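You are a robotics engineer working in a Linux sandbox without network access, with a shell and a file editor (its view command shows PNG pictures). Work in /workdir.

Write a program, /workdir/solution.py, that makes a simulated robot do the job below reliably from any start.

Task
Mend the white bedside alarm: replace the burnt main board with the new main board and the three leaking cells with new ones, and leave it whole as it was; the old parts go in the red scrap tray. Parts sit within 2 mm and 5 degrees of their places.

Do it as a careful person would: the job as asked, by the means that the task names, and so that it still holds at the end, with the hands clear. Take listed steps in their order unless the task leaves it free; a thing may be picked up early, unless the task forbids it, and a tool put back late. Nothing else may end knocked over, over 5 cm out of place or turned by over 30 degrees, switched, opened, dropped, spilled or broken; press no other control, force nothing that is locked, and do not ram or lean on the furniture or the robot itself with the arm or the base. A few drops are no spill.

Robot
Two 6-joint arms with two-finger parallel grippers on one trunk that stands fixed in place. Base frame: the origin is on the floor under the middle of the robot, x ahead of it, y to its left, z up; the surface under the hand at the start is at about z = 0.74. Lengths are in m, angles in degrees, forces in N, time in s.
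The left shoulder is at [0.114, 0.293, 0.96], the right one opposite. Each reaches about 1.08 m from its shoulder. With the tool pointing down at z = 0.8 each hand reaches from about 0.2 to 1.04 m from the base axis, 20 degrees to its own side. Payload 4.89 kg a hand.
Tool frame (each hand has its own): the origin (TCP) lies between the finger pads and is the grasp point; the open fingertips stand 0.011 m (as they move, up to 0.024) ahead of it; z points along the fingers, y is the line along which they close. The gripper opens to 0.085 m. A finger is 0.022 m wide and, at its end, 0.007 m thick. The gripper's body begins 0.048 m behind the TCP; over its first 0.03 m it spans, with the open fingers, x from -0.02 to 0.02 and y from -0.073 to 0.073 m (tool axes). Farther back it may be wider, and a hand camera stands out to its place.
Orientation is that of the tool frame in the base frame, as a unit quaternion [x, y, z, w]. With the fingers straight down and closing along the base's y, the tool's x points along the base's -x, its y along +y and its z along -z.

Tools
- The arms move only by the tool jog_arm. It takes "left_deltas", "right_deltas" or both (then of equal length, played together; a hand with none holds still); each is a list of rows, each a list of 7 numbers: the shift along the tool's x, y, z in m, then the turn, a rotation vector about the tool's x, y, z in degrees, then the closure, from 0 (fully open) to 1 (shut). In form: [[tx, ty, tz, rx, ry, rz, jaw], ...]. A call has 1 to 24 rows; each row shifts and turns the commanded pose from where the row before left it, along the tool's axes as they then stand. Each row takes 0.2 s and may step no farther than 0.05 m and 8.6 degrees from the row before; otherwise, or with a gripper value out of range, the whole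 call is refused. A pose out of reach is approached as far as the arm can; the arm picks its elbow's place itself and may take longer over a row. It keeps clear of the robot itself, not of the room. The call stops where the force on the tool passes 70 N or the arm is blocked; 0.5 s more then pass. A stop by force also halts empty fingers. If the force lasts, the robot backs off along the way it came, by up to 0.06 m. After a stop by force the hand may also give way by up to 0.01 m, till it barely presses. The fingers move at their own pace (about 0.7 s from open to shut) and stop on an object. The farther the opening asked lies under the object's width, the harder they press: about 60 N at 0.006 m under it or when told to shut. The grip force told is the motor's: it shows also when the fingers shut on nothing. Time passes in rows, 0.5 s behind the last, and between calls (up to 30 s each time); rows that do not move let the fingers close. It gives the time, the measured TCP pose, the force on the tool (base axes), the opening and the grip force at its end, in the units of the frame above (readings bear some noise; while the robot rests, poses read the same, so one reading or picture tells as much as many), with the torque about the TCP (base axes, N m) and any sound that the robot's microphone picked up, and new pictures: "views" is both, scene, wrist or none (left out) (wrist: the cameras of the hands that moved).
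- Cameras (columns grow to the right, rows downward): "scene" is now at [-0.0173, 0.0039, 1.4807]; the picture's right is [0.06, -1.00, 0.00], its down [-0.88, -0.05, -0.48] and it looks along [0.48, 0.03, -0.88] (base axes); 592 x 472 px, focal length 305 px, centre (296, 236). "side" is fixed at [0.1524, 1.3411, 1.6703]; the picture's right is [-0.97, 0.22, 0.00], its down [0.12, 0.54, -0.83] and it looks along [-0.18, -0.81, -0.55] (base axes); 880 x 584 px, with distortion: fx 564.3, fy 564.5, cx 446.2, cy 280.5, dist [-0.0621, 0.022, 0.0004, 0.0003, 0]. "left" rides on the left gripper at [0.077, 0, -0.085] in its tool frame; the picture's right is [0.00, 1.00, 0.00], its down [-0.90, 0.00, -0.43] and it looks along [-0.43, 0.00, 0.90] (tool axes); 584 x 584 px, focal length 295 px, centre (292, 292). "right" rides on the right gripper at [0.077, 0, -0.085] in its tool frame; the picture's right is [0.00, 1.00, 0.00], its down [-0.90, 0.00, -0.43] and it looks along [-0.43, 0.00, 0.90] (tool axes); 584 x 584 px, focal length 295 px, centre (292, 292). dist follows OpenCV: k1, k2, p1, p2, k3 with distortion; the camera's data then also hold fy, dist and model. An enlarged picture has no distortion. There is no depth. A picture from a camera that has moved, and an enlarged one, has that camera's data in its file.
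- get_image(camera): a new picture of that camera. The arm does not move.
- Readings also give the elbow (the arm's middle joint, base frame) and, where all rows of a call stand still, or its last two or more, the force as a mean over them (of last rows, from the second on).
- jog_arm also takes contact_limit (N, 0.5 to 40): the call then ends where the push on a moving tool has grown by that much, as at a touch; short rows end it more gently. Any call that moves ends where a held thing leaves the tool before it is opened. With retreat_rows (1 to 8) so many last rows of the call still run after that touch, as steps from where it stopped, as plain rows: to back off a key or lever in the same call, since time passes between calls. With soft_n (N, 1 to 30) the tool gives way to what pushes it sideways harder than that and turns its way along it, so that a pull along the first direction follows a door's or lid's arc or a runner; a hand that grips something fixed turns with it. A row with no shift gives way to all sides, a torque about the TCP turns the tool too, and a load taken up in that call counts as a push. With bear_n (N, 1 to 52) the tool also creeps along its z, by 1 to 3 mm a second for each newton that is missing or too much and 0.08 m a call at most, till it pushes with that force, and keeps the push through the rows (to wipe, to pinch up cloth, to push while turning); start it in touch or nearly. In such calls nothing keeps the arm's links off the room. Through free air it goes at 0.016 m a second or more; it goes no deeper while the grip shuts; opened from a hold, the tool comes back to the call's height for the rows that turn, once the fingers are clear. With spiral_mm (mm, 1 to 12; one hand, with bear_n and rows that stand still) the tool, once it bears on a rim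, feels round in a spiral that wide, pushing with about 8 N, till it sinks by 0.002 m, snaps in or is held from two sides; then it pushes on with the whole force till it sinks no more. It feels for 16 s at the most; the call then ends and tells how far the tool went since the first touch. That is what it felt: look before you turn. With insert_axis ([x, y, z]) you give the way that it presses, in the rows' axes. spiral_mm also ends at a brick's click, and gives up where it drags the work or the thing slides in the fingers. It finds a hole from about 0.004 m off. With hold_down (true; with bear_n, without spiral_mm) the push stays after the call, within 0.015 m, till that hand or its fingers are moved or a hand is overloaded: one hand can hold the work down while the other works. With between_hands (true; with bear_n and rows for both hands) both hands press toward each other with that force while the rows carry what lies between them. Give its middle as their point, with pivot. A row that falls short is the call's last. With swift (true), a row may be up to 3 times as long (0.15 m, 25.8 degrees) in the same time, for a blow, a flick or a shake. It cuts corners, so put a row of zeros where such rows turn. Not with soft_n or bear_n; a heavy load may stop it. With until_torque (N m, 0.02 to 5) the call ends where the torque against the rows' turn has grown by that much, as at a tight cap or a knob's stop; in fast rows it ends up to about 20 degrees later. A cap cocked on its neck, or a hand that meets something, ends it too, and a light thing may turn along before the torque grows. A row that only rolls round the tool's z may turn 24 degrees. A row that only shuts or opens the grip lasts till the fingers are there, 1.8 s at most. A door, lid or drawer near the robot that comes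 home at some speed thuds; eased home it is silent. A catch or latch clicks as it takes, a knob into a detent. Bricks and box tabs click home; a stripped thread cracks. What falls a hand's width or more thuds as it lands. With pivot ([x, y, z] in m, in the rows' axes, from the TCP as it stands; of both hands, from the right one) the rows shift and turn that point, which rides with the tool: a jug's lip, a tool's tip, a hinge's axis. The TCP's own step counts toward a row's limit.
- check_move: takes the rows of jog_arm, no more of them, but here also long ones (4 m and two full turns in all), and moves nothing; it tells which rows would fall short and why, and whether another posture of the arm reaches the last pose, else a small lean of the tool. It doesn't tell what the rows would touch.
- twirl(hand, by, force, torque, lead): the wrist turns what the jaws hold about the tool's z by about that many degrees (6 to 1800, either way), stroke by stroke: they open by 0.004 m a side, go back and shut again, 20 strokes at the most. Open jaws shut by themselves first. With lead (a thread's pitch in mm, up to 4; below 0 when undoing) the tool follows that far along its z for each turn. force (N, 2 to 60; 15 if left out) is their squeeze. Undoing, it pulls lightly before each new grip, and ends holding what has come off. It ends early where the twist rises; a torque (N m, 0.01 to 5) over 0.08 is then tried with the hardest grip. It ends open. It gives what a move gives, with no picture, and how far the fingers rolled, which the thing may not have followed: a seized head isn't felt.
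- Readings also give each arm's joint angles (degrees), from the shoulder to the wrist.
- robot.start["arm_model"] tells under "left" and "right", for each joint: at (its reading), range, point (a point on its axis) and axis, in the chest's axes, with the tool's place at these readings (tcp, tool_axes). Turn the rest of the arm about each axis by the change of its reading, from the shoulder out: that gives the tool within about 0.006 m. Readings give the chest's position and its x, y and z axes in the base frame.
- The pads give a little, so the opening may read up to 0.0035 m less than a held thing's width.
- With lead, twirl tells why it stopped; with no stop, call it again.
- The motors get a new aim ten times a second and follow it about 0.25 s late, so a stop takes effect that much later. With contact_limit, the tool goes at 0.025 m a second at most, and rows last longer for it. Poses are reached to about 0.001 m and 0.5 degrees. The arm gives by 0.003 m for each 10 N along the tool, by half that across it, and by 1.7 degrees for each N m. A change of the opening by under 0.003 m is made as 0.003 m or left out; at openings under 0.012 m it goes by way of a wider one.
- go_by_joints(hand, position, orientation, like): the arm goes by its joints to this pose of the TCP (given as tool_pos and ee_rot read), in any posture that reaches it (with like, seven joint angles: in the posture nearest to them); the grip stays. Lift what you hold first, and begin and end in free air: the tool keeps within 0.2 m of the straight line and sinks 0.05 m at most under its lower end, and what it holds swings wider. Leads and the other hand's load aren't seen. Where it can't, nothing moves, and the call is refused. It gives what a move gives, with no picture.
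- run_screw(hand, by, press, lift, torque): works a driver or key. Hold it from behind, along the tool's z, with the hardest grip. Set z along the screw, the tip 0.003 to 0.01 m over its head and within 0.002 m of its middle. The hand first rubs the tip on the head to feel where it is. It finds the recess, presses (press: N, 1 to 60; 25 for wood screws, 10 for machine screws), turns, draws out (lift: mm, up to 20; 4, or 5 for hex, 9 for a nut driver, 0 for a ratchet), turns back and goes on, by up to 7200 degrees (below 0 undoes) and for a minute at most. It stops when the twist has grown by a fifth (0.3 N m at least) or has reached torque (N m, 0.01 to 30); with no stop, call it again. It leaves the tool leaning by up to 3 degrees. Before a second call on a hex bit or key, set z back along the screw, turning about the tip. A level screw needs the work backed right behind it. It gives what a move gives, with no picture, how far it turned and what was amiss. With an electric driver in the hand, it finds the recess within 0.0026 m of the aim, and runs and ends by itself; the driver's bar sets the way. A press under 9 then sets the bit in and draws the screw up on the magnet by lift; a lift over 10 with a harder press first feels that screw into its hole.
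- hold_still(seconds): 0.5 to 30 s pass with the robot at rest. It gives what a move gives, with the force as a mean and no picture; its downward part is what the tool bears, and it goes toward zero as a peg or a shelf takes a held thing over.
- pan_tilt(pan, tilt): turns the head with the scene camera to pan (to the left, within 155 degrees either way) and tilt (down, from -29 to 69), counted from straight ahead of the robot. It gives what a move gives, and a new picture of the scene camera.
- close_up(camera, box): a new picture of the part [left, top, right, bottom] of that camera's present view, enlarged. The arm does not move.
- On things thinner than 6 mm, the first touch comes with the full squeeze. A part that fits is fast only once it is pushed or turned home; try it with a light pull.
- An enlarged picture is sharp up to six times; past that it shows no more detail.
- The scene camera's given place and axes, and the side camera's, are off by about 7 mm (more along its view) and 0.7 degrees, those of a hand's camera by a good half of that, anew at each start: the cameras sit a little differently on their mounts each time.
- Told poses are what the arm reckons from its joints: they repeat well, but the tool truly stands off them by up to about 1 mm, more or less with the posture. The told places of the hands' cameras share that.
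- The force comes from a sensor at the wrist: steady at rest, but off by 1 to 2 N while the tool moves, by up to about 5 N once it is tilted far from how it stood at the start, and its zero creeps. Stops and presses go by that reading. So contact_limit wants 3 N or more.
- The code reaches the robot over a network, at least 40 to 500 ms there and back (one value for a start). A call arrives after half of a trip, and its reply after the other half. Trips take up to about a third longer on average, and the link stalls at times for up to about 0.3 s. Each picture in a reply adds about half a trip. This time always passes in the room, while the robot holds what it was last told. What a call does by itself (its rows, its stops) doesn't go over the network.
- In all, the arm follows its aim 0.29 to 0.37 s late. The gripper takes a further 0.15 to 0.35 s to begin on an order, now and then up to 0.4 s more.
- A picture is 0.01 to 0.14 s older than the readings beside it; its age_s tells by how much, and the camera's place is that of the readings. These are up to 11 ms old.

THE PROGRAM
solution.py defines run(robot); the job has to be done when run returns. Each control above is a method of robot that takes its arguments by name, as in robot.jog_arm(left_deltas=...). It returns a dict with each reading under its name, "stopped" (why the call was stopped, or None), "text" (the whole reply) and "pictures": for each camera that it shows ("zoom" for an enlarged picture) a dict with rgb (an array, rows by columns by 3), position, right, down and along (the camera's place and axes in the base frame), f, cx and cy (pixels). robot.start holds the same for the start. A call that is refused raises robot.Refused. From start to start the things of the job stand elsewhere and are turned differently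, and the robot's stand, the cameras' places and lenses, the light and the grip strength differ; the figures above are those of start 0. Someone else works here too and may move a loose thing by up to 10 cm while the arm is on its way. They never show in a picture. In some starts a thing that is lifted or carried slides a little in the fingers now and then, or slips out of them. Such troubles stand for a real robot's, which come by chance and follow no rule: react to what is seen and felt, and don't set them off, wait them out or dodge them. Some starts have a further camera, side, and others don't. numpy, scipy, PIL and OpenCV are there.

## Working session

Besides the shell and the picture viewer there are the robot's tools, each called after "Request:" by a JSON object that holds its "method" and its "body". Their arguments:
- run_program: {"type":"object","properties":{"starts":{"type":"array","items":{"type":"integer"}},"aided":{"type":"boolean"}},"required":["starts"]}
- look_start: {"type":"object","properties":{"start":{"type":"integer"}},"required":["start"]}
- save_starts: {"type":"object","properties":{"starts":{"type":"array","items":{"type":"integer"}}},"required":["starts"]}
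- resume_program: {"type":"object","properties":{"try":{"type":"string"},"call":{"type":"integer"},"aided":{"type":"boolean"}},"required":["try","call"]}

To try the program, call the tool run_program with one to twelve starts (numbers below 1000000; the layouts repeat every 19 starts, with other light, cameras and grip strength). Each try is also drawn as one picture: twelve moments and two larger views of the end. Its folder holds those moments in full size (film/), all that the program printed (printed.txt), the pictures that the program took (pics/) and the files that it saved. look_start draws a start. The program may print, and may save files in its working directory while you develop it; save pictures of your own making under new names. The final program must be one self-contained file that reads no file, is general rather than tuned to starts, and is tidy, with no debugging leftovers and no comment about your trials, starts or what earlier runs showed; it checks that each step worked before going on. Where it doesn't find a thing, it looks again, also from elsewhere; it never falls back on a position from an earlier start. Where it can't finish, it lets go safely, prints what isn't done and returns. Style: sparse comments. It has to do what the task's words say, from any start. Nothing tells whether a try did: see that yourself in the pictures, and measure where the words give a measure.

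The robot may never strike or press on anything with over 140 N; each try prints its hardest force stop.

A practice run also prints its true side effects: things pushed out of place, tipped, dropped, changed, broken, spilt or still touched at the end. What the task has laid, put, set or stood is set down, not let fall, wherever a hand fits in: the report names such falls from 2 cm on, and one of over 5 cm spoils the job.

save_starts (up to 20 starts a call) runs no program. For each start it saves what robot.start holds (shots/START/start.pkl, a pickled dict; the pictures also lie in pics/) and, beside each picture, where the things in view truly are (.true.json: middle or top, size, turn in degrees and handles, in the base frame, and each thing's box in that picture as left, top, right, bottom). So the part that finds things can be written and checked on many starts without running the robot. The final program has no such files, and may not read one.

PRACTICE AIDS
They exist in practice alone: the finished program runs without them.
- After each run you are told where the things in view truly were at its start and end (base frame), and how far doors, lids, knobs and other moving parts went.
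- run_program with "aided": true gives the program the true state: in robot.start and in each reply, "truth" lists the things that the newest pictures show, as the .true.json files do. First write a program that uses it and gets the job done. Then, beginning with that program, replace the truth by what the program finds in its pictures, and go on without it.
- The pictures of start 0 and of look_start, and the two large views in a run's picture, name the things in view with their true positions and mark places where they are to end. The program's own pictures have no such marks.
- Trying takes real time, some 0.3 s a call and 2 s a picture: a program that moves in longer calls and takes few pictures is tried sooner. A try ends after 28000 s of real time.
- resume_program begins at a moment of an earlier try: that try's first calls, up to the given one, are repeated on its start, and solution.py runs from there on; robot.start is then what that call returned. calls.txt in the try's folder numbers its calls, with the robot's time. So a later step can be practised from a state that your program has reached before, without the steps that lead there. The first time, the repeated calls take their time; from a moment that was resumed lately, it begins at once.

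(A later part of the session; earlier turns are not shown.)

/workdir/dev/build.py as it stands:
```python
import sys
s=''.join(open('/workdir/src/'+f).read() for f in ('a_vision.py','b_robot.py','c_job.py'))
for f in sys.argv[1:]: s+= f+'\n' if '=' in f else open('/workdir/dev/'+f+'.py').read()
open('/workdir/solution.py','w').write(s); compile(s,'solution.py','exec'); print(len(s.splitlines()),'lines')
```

```bash
cd /workdir && sed -n 1,400p src/c_job.py
```

```text
# The job

class Grip:
    """A way to take a part: the tool's pose in the part's frame and the widths."""

    def __init__(self, pose, width, opening):
        self.pose, self.width, self.opening = pose, width, opening


class Part:
    """A thing on the table.

    seat: its pose in the clock; rest: height of its origin over what it lies on; carry: that
    height when it is carried; room: the half length and width that it and the fingers need.
    """

    def __init__(self, name, shape, grips=(), seat=None, rest=0.0, carry=0.036, room=(0.04, 0.04)):
        self.name, self.shape, self.grips, self.seat = name, shape, grips, seat
        self.rest, self.carry, self.room = rest, carry, room
        self.pose = self.width = None
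        self.loose = self.fitted = False

    def outline(self, margin=0.0):
        box = self.shape.box + np.array([[-1], [1]]) * [margin, margin, 0]
        return apply(self.pose, lattice(*box.T))


def grips_across(z, width, opening, places):
    return [Grip(grip_at(x, 0, z, width), width, opening) for x in places]


CELL_GRIPS = (grips_across(-0.0043, 0.0105, 0.017, [0])
              + [Grip(grip_at(0, y, -0.004, 0.0445, yaw=90), 0.0445, 0.053) for y in (0.0075, -0.0075)]
              + grips_across(-0.0043, 0.0105, 0.015, [0.016, -0.016, 0.026, -0.026]))
BOARD_GRIPS = grips_across(-0.0025, 0.034, 0.043, [0, 0.01, -0.01])
LID_GRIPS = grips_across(0.004, 0.055, 0.07, [0, 0.02, -0.02])
SHELL_GRIPS = grips_across(0.0062, 0.07, WIDE, [0, 0.03, -0.03])
CLOCK_GRIPS = grips_across(0.004, 0.07, WIDE, [0.044, -0.044])

# While the left hand holds the grille end, the right one leans away from it.
CELL_PULL = Grip(frame(roll=-10) @ CELL_GRIPS[0].pose, 0.0105, 0.016)
BOARD_PULL = Grip(grip_at(0.003, 0, -0.002, 0.034, lean=12), 0.034, 0.042)
SHELL_PULL = Grip(grip_at(-0.055, 0, 0.0062, 0.07, lean=27, along=0.011), 0.07, WIDE)
HOLD = grip_at(-0.053, 0, 0.013, 0.07, lean=-60)
# Case and shell are flush, so only a corner of the fingertips can take the case alone.
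PINCH = grip_at(-0.073, 0, 0.0099, 0.07, yaw=180, lean=24, along=-0.011)
LEFT_HAND_ROOM = np.array([[[-0.135, -0.085], [-0.03, 0.085]], [[-0.205, -0.045], [-0.135, 0.045]]])
HOLD_PRELOAD, PRELOADED = 0.008, 15
PULL_LIMIT, PUSH_LIMIT = 55, 56

LYING = spread(0.01, 0.01, 0.01, 15, 15, 10)
LYING_CELL = spread(0.01, 0.01, 0.01, 0, 15, 10)
SLIDE = 0.0022
TRAY_FLOOR = 0.004
MOUNT_ERROR = spread(0.005, 0.005, 0.005, 0.6, 0.6, 0.6)
MATCH, CELL_MATCH, GOOD_FIT, SURE_FIT = 0.25, 0.33, 0.6, 0.7


class Repair:
    def __init__(self, robot):
        self.link = Link(robot)
        self.left = Hand(self.link, 'left', frame(0.42, 0.58, 1.05, 180) @ POINTING_DOWN)
        self.right = Hand(self.link, 'right', frame(0.42, -0.52, 1.05, 180) @ POINTING_DOWN)
        self.floor = 0.74 + MAT_THICKNESS
        self.clock = Part('clock', CLOSED_CLOCK, CLOCK_GRIPS, carry=0.005, room=(0.085, 0.055))
        self.tray = Part('scrap tray', TRAY)
        self.lid = Part('lid', LID, LID_GRIPS, LID_SEAT, carry=0.044, room=(0.05, 0.055))
        self.shell = Part('back shell', SHELL, SHELL_GRIPS, SHELL_SEAT, room=(0.09, 0.06))
        self.old_board = Part('burnt board', OLD_BOARD, BOARD_GRIPS, BOARD_SEAT, rest=0.002)
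        self.new_board = Part('new board', NEW_BOARD, BOARD_GRIPS, BOARD_SEAT, rest=0.002)
        self.old_cells, self.new_cells = (
            [Part(f'{age} cell {n}', shape, CELL_GRIPS, seat, Cylinder.RADIUS, 0.0495)
             for n, seat in enumerate(CELL_SEATS, 1)]
            for age, shape in (('old', OLD_CELL), ('new', NEW_CELL)))
        self.parts = [self.clock, self.tray, self.lid, self.shell, self.old_board,
                      self.new_board, *self.old_cells, *self.new_cells]
        for part in (self.lid, self.shell, self.old_board, *self.old_cells):
            part.fitted = True
        self.mat = self.scene = self.obstacles = None
        self.scene_mount = self.clock_moved = np.eye(4)
        self.lookalikes = []
        self.left_at, self.hold_needed = None, True
        self.scrapped = {}

    # Moving about

    def travel(self, hand, goal):
        """Lifts the hand clear, then takes it straight to a pose."""
        if hand.part:
            short = self.floor + hand.part.carry - (hand.pose @ hand.held)[2, 3]
        else:
            short = self.floor + 0.075 - hand.pose[2, 3]
        if short > 0.002:
            hand.move(raised(hand.pose, short), 0.015)
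        hand.move(hand.arm.within_roll(goal))

    def over(self, goal):
        """The pose from which an empty hand looks at a grip and goes down to it."""
        return at_height(goal, max(goal[2, 3] + 0.055, self.floor + 0.078))

    def carrying(self, hand, pose):
        """The hand's pose that has its part over this pose, at carrying height."""
        return at_height(pose, self.floor + hand.part.carry) @ inv(hand.held)

    def left_away(self):
        left = self.left
        if self.left_at == 'hold' and left.push > PRELOADED:
            left.shift(HOLD_PRELOAD)
        self.left_at = None
        left.set_opening(WIDE)
        self.travel(left, left.rest)

    def right_aside(self):
        hand = self.right
        goal = frame(self.mat[0, 3], min(self.clock.pose[1, 3], self.mat[1, 3]) - 0.3,
                     self.floor + 0.13, heading(self.clock.pose))
        if hand.pose[1, 3] > goal[1, 3] + 0.02:
            self.travel(hand, self.carrying(hand, goal) if hand.part else goal @ POINTING_DOWN)

    def make_way_for(self, hand):
        if hand is self.right:
            self.left_away()
        elif self.right.part:
            self.right_aside()
        else:
            self.travel(self.right, self.right.rest)

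    def can_grip(self, hand, pose, margin=0):
        return hand.arm.reaches(pose, margin) and hand.arm.reaches(self.over(pose), margin)

    # Finding things

    def others(self, part):
        return [other for other in self.parts if other.loose and other is not part]

    def scene_views(self, centre, size):
        """Enlarged pictures of the head camera that cover a stretch of the table."""
        views, count = [], int(np.ceil(size[1] / 0.36))
        behind = [(self.mat, np.array([[-1, 0.22, -0.02], [1, 0.5, 0.5]]))]
        for n in range(count):
            ys = centre[1] + size[1] * (np.array([n, n + 1]) / count - 0.5)
            corners = lattice(centre[0] + np.array([-0.5, 0.5]) * size[0], ys, [self.floor])
            picture = self.link.close_up('scene', self.scene.window(corners))
            views.append(View(picture, behind).remounted(self.scene_mount))
        return views

    def match(self, part, views, guess, radius, heights):
        """Takes the best match in these pictures as the part's pose, if it is good enough."""
        taken = [(other.pose, 1.1 * other.shape.box) for other in self.others(part)
                 if other.grips is part.grips or {other, part} == {self.clock, self.shell}]
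        taken += [(self.clock.pose @ other.seat, 1.1 * other.shape.box) for other in self.parts
                  if other.fitted and other.shape is part.shape]
        taken += [(self.tray.pose @ pose, 1.2 * other.shape.box) for other, pose in self.scrapped.items()
                  if other.shape is part.shape]
        views = [view.without(taken + self.lookalikes) for view in views]
        turn = 60 if part in (self.clock, self.tray) and part.loose else 180
        pose, score = max((search(part.shape, views, at_height(guess, self.floor + z), radius, turn)
                           for z in heights), key=lambda found: found[1])
        found = score > (CELL_MATCH if part.grips is CELL_GRIPS else MATCH)
        if found:
            part.pose, part.loose = pose, True
        return found

    def survey(self):
        self.scene_mount = np.eye(4)
        for hand in (self.right, self.left):
            self.travel(hand, hand.rest)
        for pan, tilt in ((0, 58), (20, 50), (-20, 50)):
            self.scene = View(self.link.call('pan_tilt', pan=pan, tilt=tilt)['pictures']['scene'])
            self.mat, score = search(MAT, [self.scene], frame(0.5, 0.1, self.floor, -90), 0.3, 60)
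            if score > 0.15:
                break
        else:
            raise Trouble('the work mat is not to be seen')
        views = self.scene_views(self.mat[:2, 3], (0.48, 1.04))
        for part, z in ((self.clock, 0), (self.tray, 0), (self.new_board, 0.008),
                        *((cell, 0.003) for cell in self.new_cells)):
            if not self.match(part, views, self.mat, 0.5 if part in self.new_cells else 0.36, [z]):
                part.pose = self.mat
                self.find(self.right, part, 2)
        self.calibrate(self.right)
        seen = search(CLOSED_CLOCK, views, self.clock.pose, 0.05, 6)[0]
        error = frame(*(self.clock.pose - seen)[:2, 3])
        self.scene_mount = inv(self.scene.pose) @ error @ self.scene.pose
        self.scene = self.scene.remounted(self.scene_mount)
        self.mat = at_height(error @ self.mat, self.floor)
        for part in self.others(self.clock):
            part.pose = error @ part.pose
        self.map_obstacles([view.remounted(self.scene_mount) for view in views])
        self.make_way_for(self.left)
        self.calibrate(self.left)
        self.left_away()

    def map_obstacles(self, views):
        """Notes where something other than the clock, the tray and the cells stands on the mat."""
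        xs, ys = (self.mat[i, 3] + np.arange(-0.4, 0.4, 0.002) for i in (0, 1))
        points = np.dstack([*np.meshgrid(xs, ys, indexing='ij'), np.full((len(xs), len(ys)), self.floor)])
        covered = Plan(views, xs, ys, self.floor).obstacles() & inside(self.mat, MAT.box, points, -0.02)
        known = [(part.pose, part.shape.box + np.array([[-1], [1]]) * [0.02, 0.02, 0.003])
                 for part in (self.clock, self.tray, *self.new_cells)]
        covered &= np.any([view.without(known).shows(points) for view in views], 0)
        self.obstacles = points[::2, ::2][covered[::2, ::2]]

    def find(self, hand, part, effort):
        """Looks for a part that is not where it was; the more effort, the farther off it begins."""
        heights = [part.rest]
        if part not in (self.clock, self.tray):
            heights = part.rest + np.array([0, -MAT_THICKNESS, 0.01, 0.028])
        last = levelled(part.pose)

        def seen_from(place, radius):
            if not hand.part:
                above = frame(*place[:2, 3], self.floor + 0.2, heading(hand.pose)) @ POINTING_DOWN
                self.travel(hand, hand.arm.within_reach(above))
            return self.match(part, [hand.photo()], frame(*place[:2, 3], 0, heading(last)), radius, heights)

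        if effort == 0 and self.match(part, [hand.photo()], last, 0.13, heights):
            return
        self.make_way_for(hand)
        if effort <= 1 and seen_from(last, 0.2):
            return
        if hand.part:
            self.right_aside()
        else:
            self.travel(hand, hand.rest)
        if effort <= 2:
            views = self.scene_views(self.mat[:2, 3], (0.48, 1.04))
            middle = frame(*self.mat[:3, 3], heading(last))
            if self.match(part, views, last, 0.15, heights) or self.match(part, views, middle, 0.5, heights[:1]):
                return
        if not any(seen_from(self.mat @ frame(x, -0.03), 0.22) for x in (0.35, 0.1, -0.15)):
            raise Trouble(f'the {part.name} is not to be found')

    def spot(self, hand, part):
        """Measures a part that is near its last pose; gives the picture if it is there."""
        view = hand.photo(part.outline(0.014))
        if self.left_at and hand is self.right:
            view = view.without(self.left.blinds())
        near = (0.015, 10) if part in (self.clock, self.tray) else (0.018, 30)
        pose, score = search(part.shape, [view], levelled(part.pose), *near)
        found = score > MATCH
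        if part is self.clock:
            rims = ((0, 0), (0.0016, 0), (-0.0016, 0), (0, 0.0016), (0, -0.0016))
            guesses = [guess @ frame(*rim) for guess in (pose, part.pose) for rim in rims]
            pose, share = best_fit(part.shape, [view], guesses, reach=0.0012)
            found = score > MATCH / 2 and share > SURE_FIT
        if not found:
            return None
        part.pose = pose
        return view

    def locate(self, hand, part, standpoint):
        """Looks at a part from a standpoint that goes with its pose, until the two agree."""
        effort = 0
        for _ in range(8):
            before = part.pose
            self.travel(hand, hand.arm.within_reach(standpoint(before)))
            view = self.spot(hand, part)
            if view is None:
                self.find(hand, part, effort)
                effort += 1
            elif apart(levelled(before), part.pose)[0] < 0.012 and apart(before, part.pose)[1] < 40:
                return view
        raise Trouble(f'the {part.name} cannot be made out')

    def calibrate(self, hand):
        """Feels the clock's height and works out from four pictures how the camera sits."""
        clock = self.clock

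        def standpoint(turn, x, y, height):
            upright = frame(*clock.pose[:2, 3], self.floor + height, 180)
            upright = upright @ frame(yaw=turn - hand.arm.roll(upright @ POINTING_DOWN))
            return hand.arm.within_reach(upright @ frame(-x, -y) @ POINTING_DOWN)

        for effort in range(4):
            self.travel(hand, standpoint(0, 0.03, 0, 0.2))
            if not self.match(clock, [hand.photo(clock.outline(0.04))], clock.pose, 0.04, [0]):
                self.find(hand, clock, effort)
                continue
            hand.set_opening(0.016)
            top = clock.pose @ LID_SEAT @ grip_at(0, 0, 0.015, 0.016)
            top = at_height(frame(*top[:2, 3], 0, heading(hand.pose)) @ POINTING_DOWN, top[2, 3])
            self.travel(hand, raised(top, 0.025))
            error = hand.lower(raised(top, -0.012)) - 0.012
            self.travel(hand, raised(top, 0.04))
            hand.set_opening(WIDE)
            if abs(error) > 0.01:
                continue
            if hand is self.right:
                self.floor += error
                clock.pose = at_height(clock.pose, self.floor)
            else:
                hand.bias -= error
            views = []
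            for stand in ((75, 0.03, 0, 0.14), (0, 0.05, -0.06, 0.22),
                          (0, 0.02, 0.05, 0.11), (-75, 0.03, 0, 0.14)):
                self.travel(hand, standpoint(*stand))
                views.append(hand.photo(clock.outline(0.015)))
            outline = Shape((0.15, 0.07, 0.041), [rectangle(0.15, 0.07, 0.026),
                                                  rectangle(0.075, 0.055, 0.041, 0.014)], ())
            pose, _, rough = fit(outline, views, clock.pose, LEVEL, MOUNT_ERROR, reach=0.012)
            views = [view.remounted(rough) for view in views]
            pose, share, fine = fit(CLOSED_CLOCK, views, pose, LEVEL, MOUNT_ERROR, reach=0.001)
            if share > 0.8:
                clock.pose, hand.mount = pose, hand.mount @ rough @ fine
                return
        raise Trouble(f'the {hand.name} camera cannot be calibrated')

    # Room on the mat

    def clutter(self, part, pose, room):
        """How much is in the way of a part at this pose; 1 or more if it cannot lie there."""
        ground = apply(pose, patch(-room[0], room[0], -room[1], room[1], step=0.007))
        taken = np.zeros(len(ground), bool)
        for other in self.others(part):
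            taken |= inside(other.pose, other.shape.box, ground, 0.006)
        covered = inside(pose, np.array([[-1], [1]]) * room, self.obstacles).sum()
        overhang = not inside(self.mat, MAT.box, apply(pose, lattice(*part.shape.box.T)), -0.004).all()
        return overhang + taken.any() + taken.mean() + min(covered / 6, 1) + covered / 500

    def free_place(self, hand, part, shunned=(), reserved=()):
        """A bare place on the mat, in the right hand's reach and out of the left hand's way."""
        kept = [(self.clock.pose, box) for box in LEFT_HAND_ROOM if self.hold_needed] + list(reserved)
        footprint = patch(*part.shape.box[:, 0], *part.shape.box[:, 1], step=0.01)
        yaws = [heading(self.clock.pose), *(heading(self.mat) + np.array([0, 25, -25, -55, -90]))]
        costs = []
        for x, y, _ in patch(-0.28, 0.28, -0.125, 0.125, step=0.018):
            for yaw in yaws:
                pose = frame(*apply(self.mat, [x, y, part.rest]), yaw)
                if any(apart(pose, place)[0] < 0.04 for place in shunned):
                    continue
                in_way = sum(inside(*room, apply(pose, footprint)).any() for room in kept)
                stretch = max(0, norm(pose[:2, 3] - self.right.arm.points[0, :2]) - 0.8)
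                cost = (20 * self.clutter(part, pose, part.room) + 5 * in_way + 3 * stretch
                        + apart(pose, part.pose)[0] + 0.001 * abs(wrap(yaw - yaws[0])))
                costs.append((cost, pose))
        for _, pose in sorted(costs, key=lambda entry: entry[0]):
            if all(self.can_grip(each, pose @ part.grips[0].pose, 4) for each in {hand, self.right}):
                return pose
        raise Trouble(f'there is no place for the {part.name}')

    def workable(self, pose, margin=0):
        """Whether both hands can do their work at the clock if it lies at this pose."""
        if not all(self.can_grip(self.right, pose @ seat @ CELL_GRIPS[0].pose, margin) for seat in CELL_SEATS[::2]):
            return False
        if not self.hold_needed:
            return True
        ground = apply(pose, np.vstack([patch(*box.T.ravel(), step=0.01) for box in LEFT_HAND_ROOM]))
        wrist = apply(inv(self.mat) @ pose @ HOLD, [0, 0, -0.3])
        return (wrist[1] < 0.3
                and not any(inside(other.pose, other.shape.box, ground, -0.008 + margin / 800).any()
                            for other in self.others(self.clock))
                and all(self.left.arm.reaches(pose @ grip, margin) for grip in (HOLD, PINCH)))

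    def make_room(self):
        """Turns or shifts the clock a little if a hand cannot get at it."""
        clock, start = self.clock, self.clock.pose
        if self.workable(start):
            return
        moves = lattice(np.arange(-4, 5) * 0.025, np.arange(-4, 5) * 0.025, np.arange(-6, 7) * 8.0)
        for x, y, turn in sorted(moves, key=lambda move: np.hypot(*move[:2]) + abs(move[2]) / 700):
            way = [start @ frame(t * x, t * y, 0, t * turn) for t in (0.5, 1)]
            if all(self.clutter(clock, pose, clock.room) < 1 for pose in way) and self.workable(way[1], 4):
                return self.move_clock(way[1])
        if not self.workable(start, -2):
            raise Trouble('the hands have no room at the clock')

    def move_clock(self, pose):
        clock, start = self.clock, self.clock.pose
        in_reach = all(self.can_grip(self.right, at @ clock.grips[0].pose, 4) for at in (start, pose))
        self.transfer(self.right if in_reach and not self.right.part else self.left, clock, lambda shunned: pose)
        self.clock_moved = self.clock_moved @ inv(start) @ pose

    # Taking and putting

    def take(self, hand, part, pose, grip, slack):
        """Goes down to a grip and shuts the fingers; False if something is in the way."""
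        goal = hand.arm.within_roll(pose)
        hand.set_opening(grip.opening)
        self.travel(hand, self.over(goal))
        gap = hand.lower(goal)
        if gap < slack:
            hand.settle(raised(goal, gap + 0.0007 if gap else 0))
            if hand.squeeze(grip.width):
                held = inv(hand.pose) @ part.pose
                held[1, 3] = 0
                hand.part, hand.held, part.width, part.loose = part, held, grip.width, False
                return True
            hand.set_opening(grip.opening)
        self.travel(hand, self.over(goal))
        return False

    def fit_lying(self, shape, guess, views):
        """Fits a part that may lie high or aslant; if it is nearly flat, it is taken as flat."""
        sight = guess[:3, 3] - views[0].pose[:3, 3]
        free = LYING_CELL if isinstance(shape, Cylinder) else LYING
        guesses = [frame(*sight * rise / sight[2]) @ guess @ frame(pitch=pitch)
                   for rise in (0, -0.006, 0.006, -0.012, 0.012) for pitch in (0, -22, 22)]
```

```bash
cd /workdir && sed -n 400,790p src/c_job.py; cat dev/hook.py; cat dev/sum.py
```

```text
                   for rise in (0, -0.006, 0.006, -0.012, 0.012) for pitch in (0, -22, 22)]
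        pose, share = best_fit(shape, views, guesses, free)
        if apart(pose, levelled(pose))[1] < 3:
            pose = fit(shape, views, levelled(pose), LEVEL + spread(z=0.002), reach=0.001)[0]
            for z in self.floor - shape.box[0, 2] - np.array([0, MAT_THICKNESS]):
                if abs(pose[2, 3] - z) < 0.0015:
                    pose = fit(shape, views, at_height(pose, z), LEVEL + spread(z=0.0002), reach=0.0015)[0]
        return pose, share

    def measure_loose(self, hand, part):
        """The full pose of a loose part, from a picture from its side and one from its grip."""
        def beside(pose, aside):
            pose = levelled(pose)
            toward_arm = np.sign(apply(inv(pose), hand.arm.points[0])[1])
            return self.over(pose @ frame(-0.04, aside * toward_arm) @ part.grips[0].pose)

        self.lookalikes = []
        for attempt in range(6):
            side = self.locate(hand, part, partial(beside, aside=0.045 - 0.02 * (attempt % 2)))
            self.travel(hand, hand.arm.within_reach(self.over(part.pose @ part.grips[0].pose)))
            views = [side, hand.photo(part.outline(0.014))]
            if part is self.clock:
                pose, share, _ = fit(part.shape, views, part.pose, reach=0.0012)
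            else:
                pose, share = self.fit_lying(part.shape, part.pose, views)
            if part.shape is NEW_CELL and not shows_plus_signs(views, pose):
                turned = part.pose @ frame(Cylinder.MINUS + Cylinder.BAND, yaw=180)
                pose, share = self.fit_lying(part.shape, turned, views)
                if not shows_plus_signs(views, pose):
                    share = 0
            if share > GOOD_FIT:
                part.pose = pose
                return
            if attempt % 2:
                self.lookalikes.append((part.pose, 1.1 * part.shape.box))
        raise Trouble(f'the {part.name} cannot be measured')

    def crowded(self, part, grip):
        """Whether the open fingers would come down on another part."""
        reach = grip.opening / 2 + 0.008
        fingers = np.vstack([patch(-0.012, 0.012, y, y + 0.008, step=0.003) for y in (-reach, reach - 0.008)])
        fingers = apply(part.pose @ grip.pose, fingers)
        return any(inside(other.pose, other.shape.box, fingers).any() for other in self.others(part)
                   if other is not self.tray)

    def in_tray(self, part):
        return inside(self.tray.pose, TRAY.box, part.pose[:3, 3], -0.008) and part.pose[2, 3] < self.floor + 0.024

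    def pick_up(self, hand, part):
        """Takes up a loose part; an old one that turns out to lie in the tray is left there."""
        tried = []
        for _ in range(len(part.grips) + 3):
            self.make_way_for(hand)
            hand.set_opening(part.grips[0].opening)
            before = part.pose
            self.measure_loose(hand, part)
            if part.shape in (OLD_CELL, OLD_BOARD) and self.in_tray(part):
                return
            pose, slack, grips = part.pose, 0.0025, part.grips
            if isinstance(part.shape, Cylinder):
                slope = abs(pose[2, 0])
                pose, slack = levelled(pose), slack + 0.008 * slope
                grips = [grip for grip in grips if slope < 0.12 or grip.width < 0.02]
            if apart(before, part.pose)[0] > 0.005 or all(grip in tried for grip in grips):
                tried = []
            grip = min((g for g in grips if g not in tried), key=lambda g: self.crowded(part, g))
            tried.append(grip)
            if hand is self.right and not self.can_grip(hand, pose @ grip.pose, -1):
                self.park(self.left, part)
            elif self.take(hand, part, pose @ grip.pose, grip, slack):
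                self.travel(hand, self.carrying(hand, hand.pose @ hand.held))
                return
        raise Trouble(f'the {part.name} cannot be gripped')

    def let_go(self, hand):
        part, hand.part = hand.part, None
        part.pose = hand.pose @ hand.held
        hand.set_opening(min(WIDE, part.width + 0.006))
        self.travel(hand, self.over(hand.pose))

    def set_down(self, hand, pose):
        """Lowers the held part to a pose and lets go; False if it meets something early."""
        part, above = hand.part, self.carrying(hand, pose)
        self.travel(hand, above)
        if hand.lower(raised(pose @ inv(hand.held), -0.012)) > 0.019:
            self.travel(hand, above)
            return False
        self.let_go(hand)
        part.pose, part.loose = pose, True
        return True

    def transfer(self, hand, part, place):
        """Brings a part to a place, picking it up again if it slips on the way."""
        shunned = []
        for _ in range(6):
            try:
                if hand.part is not part:
                    self.pick_up(hand, part)
                if hand.part is not part:
                    return
                pose = place(shunned)
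                if self.set_down(hand, pose):
                    return
                shunned.append(pose)
            except Slipped as slip:
                self.dropped(slip.hand, slip.part)
        raise Trouble(f'the {part.name} cannot be set down')

    def dropped(self, hand, part):
        part.pose, part.loose = at_height(levelled(part.pose), self.floor + part.rest), True
        hand.set_opening(part.grips[0].opening)
        self.travel(hand, self.over(hand.pose))

    def park(self, hand, part, reserved=()):
        self.make_way_for(hand)
        self.transfer(hand, part, lambda shunned: self.free_place(hand, part, shunned, reserved))

    def scrap(self, part):
        self.transfer(self.right, part, lambda shunned: self.tray_place(part, shunned))
        self.scrapped[part], part.loose = inv(self.tray.pose) @ part.pose, False

    def across_tray(self, pose):
        """The pose turned across the tray, with the hand's camera away from the left hand."""
        yaw = heading(pose) + 90
        return frame(*pose[:3, 3], yaw + 180 * round((heading(self.clock.pose) - yaw) / 180))

    def tray_place(self, part, shunned):
        """A free place on the tray's floor."""
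        if apply(inv(self.clock.pose), self.tray.pose[:3, 3])[0] < 0.05:
            self.left_away()
        self.locate(self.right, self.tray,
                    lambda pose: self.carrying(self.right, self.across_tray(pose) @ frame(-0.03)))
        used = [*self.scrapped.values(), *(inv(self.tray.pose) @ pose for pose in shunned)]
        xs = (0.046, 0.01, -0.02, -0.046) if part is self.old_board else (-0.056, -0.03, -0.004, 0.022, 0.05)
        spots = [frame(x, y, TRAY_FLOOR + part.rest) for y in (0, 0.025, -0.025) for x in xs]
        spot = max(spots, key=lambda spot: min([0.02] + [apart(spot, other)[0] for other in used]))
        return self.across_tray(self.tray.pose @ spot)

    def check_tray(self):
        """Looks that the old parts lie in the tray, and brings back those that do not."""
        for _ in range(3):
            view = self.locate(self.right, self.tray,
                               lambda pose: self.across_tray(pose) @ grip_at(-0.03, 0, 0.09, WIDE))
            self.scrapped, missing = {}, []
            for part in (self.old_board, *self.old_cells):
                if self.match(part, [view], self.tray.pose, 0.08, [TRAY_FLOOR + part.rest]) and self.in_tray(part):
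                    self.scrapped[part] = inv(self.tray.pose) @ part.pose
                else:
                    missing.append(part)
                part.loose = False
            if not missing:
                return
            for part in missing:
                self.find(self.right, part, 1)
                self.scrap(part)
        raise Trouble('not all old parts are seen in the tray')

    # Taking apart

    def hold_clock(self, how):
        """The left hand takes the grille end: the whole clock, or the front case alone."""
        left, clock = self.left, self.clock
        if self.left_at == how:
            return
        grip, standpoint = HOLD, raised(HOLD, 0.06)
        if how == 'pinch':
            grip, standpoint = PINCH, grip_at(-0.01, 0, 0.09, WIDE, yaw=180)
        for _ in range(4):
            self.left_away()
            self.make_room()
            self.right_aside()
            left.set_opening(WIDE)
            self.locate(left, clock, lambda pose: pose @ standpoint)
            if not self.workable(clock.pose, -2):
                continue
            goal = clock.pose @ grip
            self.travel(left, self.over(goal))
            if left.lower(raised(goal, 0.001)) < 0.002:
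                left.settle(goal)
                if left.squeeze(0.07):
                    self.left_at = how
                    return
        raise Trouble('the left hand cannot hold the clock')

    def pull(self):
        """Pulls the gripped part up, harder and harder; tells whether it came out."""
        hand = self.right
        zero, start = hand.push, hand.pose
        self.link.heard = ''
        hand.play(raised(start, 0.018), 0.003)
        while ('pop' not in self.link.heard and 3 < zero - hand.push < PULL_LIMIT
               and apart(start, hand.pose)[0] < 0.022):
            hand.shift(0.004)
        if 'pop' in self.link.heard or (abs(hand.push - zero) < 3 and self.left.width > 0.066):
            return True
        hand.unload(zero)
        hand.lower(start)
        return False

    def pull_out(self, part, grip, how='hold'):
        """Takes a part out of its seat while the left hand holds the clock."""
        hand, clock = self.right, self.clock
        for _ in range(5):
            if not part.fitted:
                return
            self.hold_clock(how)
            if how == 'hold' and self.left.push < PRELOADED:
                self.left.shift(-HOLD_PRELOAD)
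            hand.set_opening(grip.opening)
            self.locate(hand, clock, lambda pose: self.over(pose @ part.seat @ grip.pose))
            part.pose = clock.pose @ part.seat
            if self.left_at and self.take(hand, part, part.pose @ grip.pose, grip, 0.002):
                try:
                    part.fitted = not self.pull()
                    if part.fitted:
                        self.let_go(hand)
                except Slipped:
                    self.dropped(hand, part)
                    part.loose = 'pop' in self.link.heard
                    part.fitted = not part.loose
            if part.fitted:
                self.right_aside()
                self.left_away()
        if part.fitted:
            raise Trouble(f'the {part.name} does not come out')

    def take_off_lid(self):
        self.make_room()
        self.shell.pose = self.clock.pose
        for_shell = self.free_place(self.right, self.shell), np.array([[-1], [1]]) * self.shell.room
        self.pull_out(self.lid, LID_GRIPS[0])
        self.clock.shape = OPEN_BAY
        self.park(self.right, self.lid, [for_shell])

    def scrap_cell(self, cell):
        self.pull_out(cell, CELL_PULL)
        self.scrap(cell)

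    def take_off_shell(self):
        self.pull_out(self.shell, SHELL_PULL, 'pinch')
        self.clock.shape = CASE
        self.park(self.right, self.shell)

    def scrap_board(self):
        self.pull_out(self.old_board, BOARD_PULL)
        self.hold_needed = False
        self.scrap(self.old_board)

    # Putting together

    def held_squarely(self):
        """Whether the right hand has its part the way that it is put in."""
        hand, part = self.right, self.right.part
        distance, angle = apart(inv(hand.held), part.grips[0].pose)
        return distance < (0.003 if part.shape is NEW_CELL else 0.035) and angle < 7

    def has_slid(self):
        hand, part = self.right, self.right.part
        part.pose = hand.pose @ hand.held
        view = hand.photo(part.outline(0.008))
        view.blinds.pop()
        sunk, share = fit_in_fingers(part.shape, view, part.pose)
        return abs(sunk) > SLIDE or share < 0.5

    def press_home(self, goal, lead, rim, force):
        """Sets the held part on its seat and presses till it snaps in."""
        hand = self.right
        hand.move(raised(goal, lead), 0.008)
        hand.settle(raised(goal, lead))
        zero = hand.push
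        self.link.heard = ''
        if hand.lower(at_height(hand.pose, goal[2, 3])) > rim:
            return False
        while ('snap' not in self.link.heard and hand.push - zero < force
               and hand.pose[2, 3] > goal[2, 3] - 0.005):
            hand.shift(-0.003)
        hand.unload(zero)
        return 'snap' in self.link.heard

    def put_in(self, part, lead, rim, force, stand_off=np.eye(4)):
        """Fetches a part and fits it. It is clear of the seat at the height lead, and has
        missed if it touches above the height rim. From stand_off the clock can be seen."""
        hand, clock, seat = self.right, self.clock, part.seat
        misses, slides, self.link.heard = 0, 0, ''
        for _ in range(10):
            if part.fitted:
                return
            try:
                if hand.part is not part:
                    self.pick_up(hand, part)
                self.make_way_for(hand)
                if not self.held_squarely():
                    self.park(hand, part)
                    continue
                self.locate(hand, clock, lambda pose: self.carrying(hand, pose @ stand_off @ seat))
                if not self.workable(clock.pose, -2):
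                    self.make_room()
                    continue
                self.travel(hand, self.carrying(hand, clock.pose @ seat))
                if slides < 2 and self.has_slid():
                    slides += 1
                    self.park(hand, part)
                    continue
                goal = clock.pose @ seat @ inv(hand.held)
                part.fitted = self.press_home(goal, lead, rim, min(PUSH_LIMIT, force + 6 * misses))
                misses += 1
                if part.fitted:
                    self.let_go(hand)
                elif misses % 2 == 0:
                    self.park(hand, part)
            except Slipped as slip:
                self.dropped(slip.hand, slip.part)
                if 'snap' in self.link.heard:
                    part.fitted, part.loose = True, False
        if not part.fitted:
            raise Trouble(f'the {part.name} does not go in')

    def fit_board(self):
        self.put_in(self.new_board, 0.009, 0.005, 25)

    def fit_shell(self):
        self.put_in(self.shell, 0.009, 0.0035, 50, frame(y=-0.087))
        self.clock.shape = OPEN_BAY

    def fit_cell(self, cell):
        self.put_in(cell, 0.012, 0.0065, 20)

    def fit_lid(self):
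        self.put_in(self.lid, 0.015, 0.007, 45, frame(y=-0.06))
        self.clock.shape = CLOSED_CLOCK

    def finish(self):
        """Looks that the clock is whole, and puts it back if it had to be moved."""
        clock = self.clock
        self.locate(self.right, clock, lambda pose: pose @ grip_at(-0.02, 0, 0.1, WIDE))
        home = clock.pose @ inv(self.clock_moved)
        if not np.allclose(self.clock_moved, np.eye(4)) and self.clutter(clock, home, clock.room) < 1:
            self.move_clock(home)

    def steps(self):
        return ([('find the parts', self.survey), ('take off the lid', self.take_off_lid)]
                + [(f'scrap {cell.name}', partial(self.scrap_cell, cell)) for cell in self.old_cells]
                + [('take off the back shell', self.take_off_shell),
                   ('scrap the burnt board', self.scrap_board),
                   ('fit the new board', self.fit_board), ('fit the back shell', self.fit_shell)]
                + [(f'fit {cell.name}', partial(self.fit_cell, cell)) for cell in self.new_cells]
                + [('fit the lid', self.fit_lid), ('check the clock', self.finish),
                   ('check the tray', self.check_tray)])

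    def withdraw(self):
        """Sets down what is held and takes both hands clear."""
        def park(hand):
            if hand.part and hand.part is not self.clock:
                self.park(hand, hand.part)

        def put_down(hand):
            if hand.part:
                hand.lower(at_height(hand.pose, self.floor))
                self.let_go(hand)

        actions = [partial(action, hand) for hand in (self.left, self.right) for action in (park, put_down)]
        for action in (*actions, self.left_away, partial(self.travel, self.right, self.right.rest)):
            try:
                action()
            except Trouble as trouble:
                print('While withdrawing:', trouble)


def run(robot):
    repair = Repair(robot)
    steps, setbacks = repair.steps(), 0
    while steps and setbacks < 3:
        name, step = steps[0]
        try:
            step()
            steps.pop(0)
        except Trouble as trouble:
            print(f'Could not {name}: {trouble}.')
            setbacks += 1
            repair.withdraw()
    repair.withdraw()
    print('Not done: ' + ', '.join(name for name, _ in steps) if steps else 'The clock is mended.')


# ---- DEV HOOK (not part of the final program)
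import time as _time, pickle as _pickle
_L = {'link': None, 'truth': [], 'depth': 0, 'n': 0}
_LOG = open('log.txt', 'w')
def _p(T): return '(%.4f %.4f %.4f y%.1f p%.1f)' % (*T[:3, 3], heading(T), -np.degrees(np.arcsin(np.clip(T[2, 0], -1, 1))))
def _log(*a):
    k = _L['link']; print('%4d %6.1f' % (_L['n'], k.last['t'] if k else 0), ' ' * _L['depth'], *a, file=_LOG, flush=True)
def _name(shape): return next((k for k, v in globals().items() if v is shape), 'shape')
_call = Link.call
def _c(self, tool, **a):
    _L['link'] = self; _L['n'] += 1; r = _call(self, tool, **a)
    if r.get('truth'): _L['truth'] = r['truth']
    h = [x for x in r['text'].splitlines() if 'heard' in x]
    if h or r.get('stopped'): _log('!', h or '', (r.get('stopped') or '').replace('the force on the tool changed by as much as was asked', 'TOUCH').split('; the commanded')[0][:150])
    return r
Link.call = _c
def _near(P):
    ts = [t for t in _L['truth'] if any(k in t['name'] for k in ('cell', 'clock', 'main', 'lid', 'red scrap'))]
    if not ts: return ''
    t = min(ts, key=lambda t: norm(np.array(t.get('centre') or t['top']) - P[:3, 3] - [0, 0, .005]))
    return '~ %s %s %s %s' % (t['name'], t.get('centre') or t['top'], t.get('yaw'), t.get('tilt'))
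_search, _fit = search, fit
def search(shape, views, guess, radius, turn=180):
    r = _search(shape, views, guess, radius, turn); _log('search', _name(shape), 'r', radius, _p(r[0]), '%.2f' % r[1]); return r
_fits = []
def fit(shape, views, pose, *a, **k):
    r = _fit(shape, views, pose, *a, **k); _fits.append((shape, r)); return r
def _flush():
    if _fits:
        s, r = max(_fits, key=lambda f: f[1][1]); _log('fit', _name(s), _p(r[0]), '%.2f/%.2f' % (r[1], _fits[-1][1][1]), _near(r[0])); _fits.clear()
def _wrap(cls, name, after=None, enter=True):
    f = getattr(cls, name)
    def g(self, *a, **k):
        _flush()
        if enter: _log('>', name, *[x.name if hasattr(x, 'name') else x for x in a if hasattr(x, 'name') or isinstance(x, (str, int))])
        _L['depth'] += 1
        try: r = f(self, *a, **k)
        except Trouble as e: _log('EXC', name, e); raise
        finally: _flush(); _L['depth'] -= 1
        if after: _log('=', name, after(self, r, *a))
        return r
    setattr(cls, name, g)
def _h(h): return '%s %s F%s w%.4f' % (h.name, _p(h.pose), h.reading('force'), h.width)
for _n in ('survey', 'find', 'pick_up', 'pull_out', 'put_in', 'dropped', 'finish', 'hold_clock'): _wrap(Repair, _n)
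_wrap(Repair, 'spot', lambda s, r, h, p: '%s %s %s' % (h.name, p.name, r is not None), False)
_wrap(Repair, 'measure_loose', lambda s, r, h, p: _p(p.pose), False)
_wrap(Repair, 'calibrate', lambda s, r, h: 'floor %.4f bias %.4f mount %s %s clock %s' % (s.floor, h.bias, (h.mount[:3, 3] * 1e3).round(2), Rotation.from_matrix(h.mount[:3, :3]).as_rotvec(degrees=True).round(2), _p(s.clock.pose)))
_fif = fit_in_fingers
def fit_in_fingers(shape, view, pose):
    _flush(); r = _fif(shape, view, pose); _fits.clear(); _log('held sunk %.1f %.2f' % (r[0] * 1e3, r[1]), 'at', _p(pose), _near(pose)); return r
_wrap(Repair, 'has_slid', lambda s, r: 'SLID' if r else 'no', False)
_wrap(Repair, 'held_squarely', lambda s, r: '%s %s' % (r, _mm(inv(s.right.part.grips[0].pose) @ inv(s.right.held))), False)
def _mm(T): return '[%.1f %.1f %.1f y%.1f]' % (*T[:3, 3] * 1e3, heading(T))
_wrap(Repair, 'press_home', lambda s, r, g, *a: '%s off %s' % (r, ((s.right.pose - g)[:3, 3] * 1e3).round(1)), False)
_wrap(Repair, 'free_place', lambda s, r, *a: _p(r), False)
_wrap(Repair, 'transfer')
_wrap(Hand, 'settle', lambda s, r, g: 'off %s %.2f' % (((s.pose - g)[:3, 3] * 1e3).round(1), apart(s.pose, g)[1]), False)
_wrap(Hand, 'lower', lambda s, r, g, *a: 'gap %.1f side %s %s' % (r * 1e3, ((s.pose - g)[:2, 3] * 1e3).round(1), _h(s)), False)
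_wrap(Hand, 'squeeze', lambda s, r, w: '%s %s' % (r, _h(s)), False)
_wrap(Hand, 'shift', lambda s, r, u: '%.1f z%.4f F%s' % (u * 1e3, s.pose[2, 3], s.reading('force')), False)

class _Pk(_pickle.Pickler):
    def persistent_id(self, o):
        if o is _L['link'].robot: return 'robot'
        if isinstance(o, (type, Shape, Cylinder, Grip)) or (isinstance(o, list) and o and isinstance(o[0], Grip)):
            return next((k for k, v in globals().items() if v is o and not k.startswith('_')), None)
def _load(f, robot):
    u = _pickle.Unpickler(open(f, 'rb')); u.persistent_load = lambda k: robot if k == 'robot' else globals()[k]; return u.load()
_VIEWS = []
_photo = Hand.photo
def _ph(self, points=None):
    v = _photo(self, points)
    _VIEWS.append((_L['n'], self.name, v.pose, v.blinds[:], self.pose, self.held if self.part else None, _L['truth'])); return v
Hand.photo = _ph
RESUME = None
def run(robot):
    if RESUME:
        repair, k0, _L['n'] = _load(RESUME, robot); _L['link'] = repair.link; repair.link.last = robot.start
    else: repair, k0 = Repair(robot), 0
    steps = repair.steps()
    k, setbacks = k0, 0
    try:
        while k < len(steps) and setbacks < 3 and k <= globals().get('LAST', 99):
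            if _L['link'] and not setbacks:
                with open('ck%02d.pkl' % k, 'wb') as f: _Pk(f).dump((repair, k, _L['n']))
            try: _log('STEP', k, steps[k][0]); steps[k][1](); k += 1
            except Trouble as trouble:
                print(f'Could not {steps[k][0]}: {trouble}.'); setbacks += 1; repair.withdraw()
    finally: _pickle.dump(_VIEWS, open('views.pkl', 'wb'))
    repair.withdraw(); print('mended' if k == len(steps) else 'NOT DONE')
    print('calls', _L['n'], 't', repair.link.last['t'])
import sys,glob,re
for d in sorted(glob.glob('/workdir/runs/'+sys.argv[1]+'*'),key=lambda d:int(d.split('start')[-1])):
    L=[l.rstrip() for f in ('/log.txt','/printed.txt') if glob.glob(d+f) for l in open(d+f) if l.strip()]
    print('==',d.split('/')[-1],'|',' | '.join(l[:150] for l in L if not re.match(r' *\d+ +\d+\.\d',l)))
    step=''
    for l in L:
        if 'STEP' in l: step=l.split()[3]
        if re.search(r'EXC|SLID|> find|> dropped|False|passed its limit|left the tool|blocked|transfer \w+ clock|transfer left|transfer right new',l): print('   s'+step,re.sub(' +',' ',l)[:int(sys.argv[2]) if len(sys.argv)>2 else 150])
```

```bash
cd /workdir && python3 dev/build.py hook && python3 -c "import ast;ast.parse(open('solution.py').read())"
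```

```text
1565 lines
```

Request:
{"method": "run_program", "body": {"starts": [7,8,12,15], "aided": true}}

```text
start 7: the program ran to its end; ended at 873 s after 418 calls; force stops 0; side effects: none; picture: runs/026_start7/film.png
truly, at the start (base frame, m): clock front case middle [0.463, 0.172, 0.759], turned -72.0 degrees; new main board middle [0.34, -0.017, 0.764], turned -90.0 degrees; clock back shell middle [0.462, 0.171, 0.775], turned -72.0 degrees; new cell middle [0.245, -0.086, 0.745], turned 1.0 degrees; new cell middle [0.25, -0.037, 0.754], turned 102.0 degrees; new cell middle [0.268, -0.254, 0.745], turned -174.0 degrees; battery bay lid middle [0.466, 0.158, 0.785], turned -72.0 degrees; red scrap tray top [0.496, -0.037, 0.755], turned -86.0 degrees; scrap tray middle [0.496, -0.037, 0.764], turned -86.0 degrees; teal t-shirt middle [0.594, 0.637, 0.776], its own corners (two of the hem, then the upper outer ends) [[0.539, 0.592, 0.741], [0.576, 0.708, 0.741], [0.517, 0.637, 0.744], [0.618, 0.557, 0.741]], the middle of its top edge [0.553, 0.557, 0.762], 14% lying open; project board middle [0.415, 0.123, 0.75], turned -90.0 degrees; leaflet middle [0.791, 0.172, 0.873], turned -100.0 degrees; banana plug middle [0.454, 0.748, 0.746], turned 180.0 degrees; banana plug middle [0.416, 0.748, 0.746], turned 180.0 degrees
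truly, at the end (base frame, m): clock front case middle [0.466, 0.18, 0.759], turned -71.0 degrees; new main board middle [0.457, 0.201, 0.767], turned -71.0 degrees; clock back shell middle [0.464, 0.18, 0.775], turned -71.0 degrees; new cell middle [0.245, -0.086, 0.745], turned 1.0 degrees; new cell middle [0.248, -0.037, 0.753], turned 104.0 degrees; new cell middle [0.268, -0.254, 0.745], turned -174.0 degrees; battery bay lid middle [0.327, 0.316, 0.758], turned -72.0 degrees; burnt main board middle [0.499, -0.08, 0.76], turned 3.0 degrees; leaking cell middle [0.497, -0.033, 0.76], turned 93.0 degrees; leaking cell middle [0.491, -0.01, 0.76], turned 94.0 degrees; leaking cell middle [0.492, 0.017, 0.76], turned 94.0 degrees; red scrap tray top [0.496, -0.037, 0.755], turned -86.0 degrees; banana plug middle [0.416, -0.502, 0.746], turned 0.0 degrees; banana plug middle [0.454, -0.502, 0.746], turned 0.0 degrees; banana plug middle [0.374, -0.502, 0.746], turned 0.0 degrees; banana plug middle [0.336, -0.502, 0.746], turned 0.0 degrees
Could not fit the new board: the new board cannot be gripped.
Could not fit the new board: the new board cannot be gripped.
Could not fit new cell 1: the left hand fell short.
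NOT DONE
calls 418 t 872.5

start 8: the program ran to its end; ended at 808 s after 377 calls; force stops 1, the hardest at 78 N; side effects: none; picture: runs/026_start8/film.png
truly, at the start (base frame, m): clock front case middle [0.414, 0.115, 0.759], turned -67.0 degrees; new main board middle [0.39, -0.067, 0.764], turned -90.0 degrees; clock back shell middle [0.412, 0.114, 0.775], turned -67.0 degrees; new cell middle [0.525, 0.053, 0.756], turned -104.0 degrees; new cell middle [0.529, -0.018, 0.756], turned -97.0 degrees; new cell middle [0.365, -0.291, 0.745], turned -80.0 degrees; battery bay lid middle [0.418, 0.101, 0.785], turned -67.0 degrees; red scrap tray top [0.54, -0.132, 0.755], turned -90.0 degrees; scrap tray middle [0.54, -0.132, 0.764], turned -90.0 degrees; teal t-shirt middle [0.644, 0.587, 0.776], its own corners (two of the hem, then the upper outer ends) [[0.589, 0.542, 0.741], [0.626, 0.658, 0.741], [0.567, 0.587, 0.744], [0.668, 0.507, 0.741]], the middle of its top edge [0.603, 0.507, 0.762], 14% lying open; leaflet middle [0.796, -0.017, 0.873], turned -106.0 degrees; project board middle [0.465, 0.073, 0.75], turned -90.0 degrees; banana plug middle [0.504, 0.698, 0.746], turned 180.0 degrees; banana plug middle [0.466, 0.698, 0.746], turned 180.0 degrees; banana plug middle [0.424, 0.698, 0.746], turned 180.0 degrees
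truly, at the end (base frame, m): clock front case middle [0.425, 0.116, 0.759], turned -88.0 degrees; new main board middle [0.357, 0.084, 0.756], turned -82.0 degrees; clock back shell middle [0.531, 0.161, 0.765], turned -89.0 degrees; new cell middle [0.525, 0.053, 0.756], turned -104.0 degrees; new cell middle [0.529, -0.018, 0.756], turned -97.0 degrees; new cell middle [0.365, -0.291, 0.745], turned -80.0 degrees; battery bay lid middle [0.476, 0.301, 0.758], turned -83.0 degrees; burnt main board middle [0.541, -0.088, 0.76], turned 0.0 degrees; leaking cell middle [0.54, -0.14, 0.76], turned 90.0 degrees; leaking cell middle [0.541, -0.163, 0.76], turned 90.0 degrees; leaking cell middle [0.541, -0.19, 0.76], turned 91.0 degrees; red scrap tray top [0.54, -0.132, 0.755], turned -90.0 degrees; banana plug middle [0.424, -0.552, 0.746], turned 0.0 degrees; banana plug middle [0.386, -0.552, 0.746], turned 0.0 degrees; banana plug middle [0.466, -0.552, 0.746], turned 0.0 degrees; jack plug middle [0.344, -0.553, 0.746], turned 0.0 degrees
Could not fit the new board: the new board cannot be gripped.
Could not fit the new board: the new board cannot be gripped.
Could not fit the new board: the new board cannot be gripped.
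NOT DONE
calls 377 t 807.8

start 12: the program ran to its end; ended at 786 s after 372 calls; force stops 0; side effects: none; picture: runs/026_start12/film.png
truly, at the start (base frame, m): clock front case middle [0.387, 0.168, 0.759], turned -134.0 degrees; new main board middle [0.344, -0.054, 0.764], turned -91.0 degrees; clock back shell middle [0.386, 0.169, 0.775], turned -134.0 degrees; new cell middle [0.268, -0.058, 0.756], turned -54.0 degrees; new cell middle [0.248, -0.226, 0.753], turned 87.0 degrees; new cell middle [0.315, -0.243, 0.753], turned 16.0 degrees; battery bay lid middle [0.376, 0.159, 0.785], turned -134.0 degrees; red scrap tray top [0.496, -0.045, 0.755], turned 139.0 degrees; scrap tray middle [0.496, -0.045, 0.764], turned 139.0 degrees; teal t-shirt middle [0.594, 0.587, 0.776], its own corners (two of the hem, then the upper outer ends) [[0.539, 0.542, 0.741], [0.576, 0.658, 0.741], [0.517, 0.587, 0.744], [0.618, 0.507, 0.741]], the middle of its top edge [0.553, 0.507, 0.762], 14% lying open; project board middle [0.422, 0.084, 0.75], turned -91.0 degrees; leaflet middle [0.745, 0.201, 0.873], turned -89.0 degrees; banana plug middle [0.454, 0.698, 0.746], turned 180.0 degrees; banana plug middle [0.416, 0.698, 0.746], turned 180.0 degrees; banana plug middle [0.374, 0.698, 0.746], turned 180.0 degrees; banana plug middle [0.336, 0.698, 0.746], turned -180.0 degrees
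truly, at the end (base frame, m): clock front case middle [0.396, 0.168, 0.759], turned -133.0 degrees; new main board middle [0.409, 0.186, 0.767], turned -133.0 degrees; clock back shell middle [0.394, 0.17, 0.775], turned -133.0 degrees; new cell middle [0.385, 0.159, 0.785], turned -133.0 degrees; new cell middle [0.368, 0.142, 0.784], turned -133.0 degrees; new cell middle [0.401, 0.177, 0.784], turned -132.0 degrees; battery bay lid middle [0.385, 0.159, 0.785], turned -133.0 degrees; burnt main board middle [0.462, -0.016, 0.76], turned -131.0 degrees; leaking cell middle [0.497, -0.046, 0.76], turned -41.0 degrees; leaking cell middle [0.519, -0.064, 0.76], turned -40.0 degrees; leaking cell middle [0.538, -0.081, 0.76], turned -40.0 degrees; red scrap tray top [0.496, -0.045, 0.755], turned 139.0 degrees; banana plug middle [0.416, -0.552, 0.746], turned 0.0 degrees; banana plug middle [0.454, -0.552, 0.746], turned 0.0 degrees; banana plug middle [0.374, -0.552, 0.746], turned 0.0 degrees; banana plug middle [0.336, -0.552, 0.746], turned 0.0 degrees
mended
calls 372 t 785.8

start 15: the program ran to its end; ended at 683 s after 325 calls; force stops 0; side effects: none; picture: runs/026_start15/film.png
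truly, at the start (base frame, m): clock front case middle [0.656, 0.208, 0.759], turned -105.0 degrees; new main board middle [0.49, -0.017, 0.764], turned -90.0 degrees; clock back shell middle [0.654, 0.209, 0.775], turned -105.0 degrees; new cell middle [0.543, 0.009, 0.756], turned 35.0 degrees; new cell middle [0.433, 0.029, 0.756], turned -57.0 degrees; new cell middle [0.571, -0.245, 0.745], turned 138.0 degrees; battery bay lid middle [0.65, 0.195, 0.785], turned -105.0 degrees; red scrap tray top [0.64, -0.082, 0.755], turned -90.0 degrees; scrap tray middle [0.64, -0.082, 0.764], turned -90.0 degrees; project board middle [0.565, 0.123, 0.75], turned -90.0 degrees; folded grey t-shirt middle [0.814, -0.441, 0.769], turned -89.0 degrees; leaflet middle [0.898, 0.193, 0.873], turned -78.0 degrees; teal t-shirt middle [0.744, 0.637, 0.776], its own corners (two of the hem, then the upper outer ends) [[0.689, 0.592, 0.741], [0.726, 0.708, 0.741], [0.667, 0.637, 0.744], [0.768, 0.557, 0.741]], the middle of its top edge [0.703, 0.557, 0.762], 14% lying open
truly, at the end (base frame, m): clock front case middle [0.662, 0.213, 0.759], turned -104.0 degrees; new main board middle [0.666, 0.235, 0.767], turned -104.0 degrees; clock back shell middle [0.66, 0.213, 0.775], turned -104.0 degrees; new cell middle [0.651, 0.176, 0.784], turned -104.0 degrees; new cell middle [0.657, 0.2, 0.784], turned -104.0 degrees; new cell middle [0.663, 0.223, 0.784], turned -104.0 degrees; battery bay lid middle [0.657, 0.2, 0.785], turned -104.0 degrees; burnt main board middle [0.642, -0.131, 0.76], turned -179.0 degrees; leaking cell middle [0.64, -0.078, 0.76], turned -91.0 degrees; leaking cell middle [0.64, -0.045, 0.76], turned -90.0 degrees; leaking cell middle [0.639,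 -0.025, 0.76], turned -90.0 degrees; red scrap tray top [0.64, -0.083, 0.755], turned -90.0 degrees; jack plug middle [0.406, -0.503, 0.746], turned 0.0 degrees; jack plug middle [0.444, -0.503, 0.746], turned 0.0 degrees; banana plug middle [0.486, -0.502, 0.746], turned 0.0 degrees; banana plug middle [0.524, -0.502, 0.746], turned 0.0 degrees
mended
calls 325 t 682.6
```

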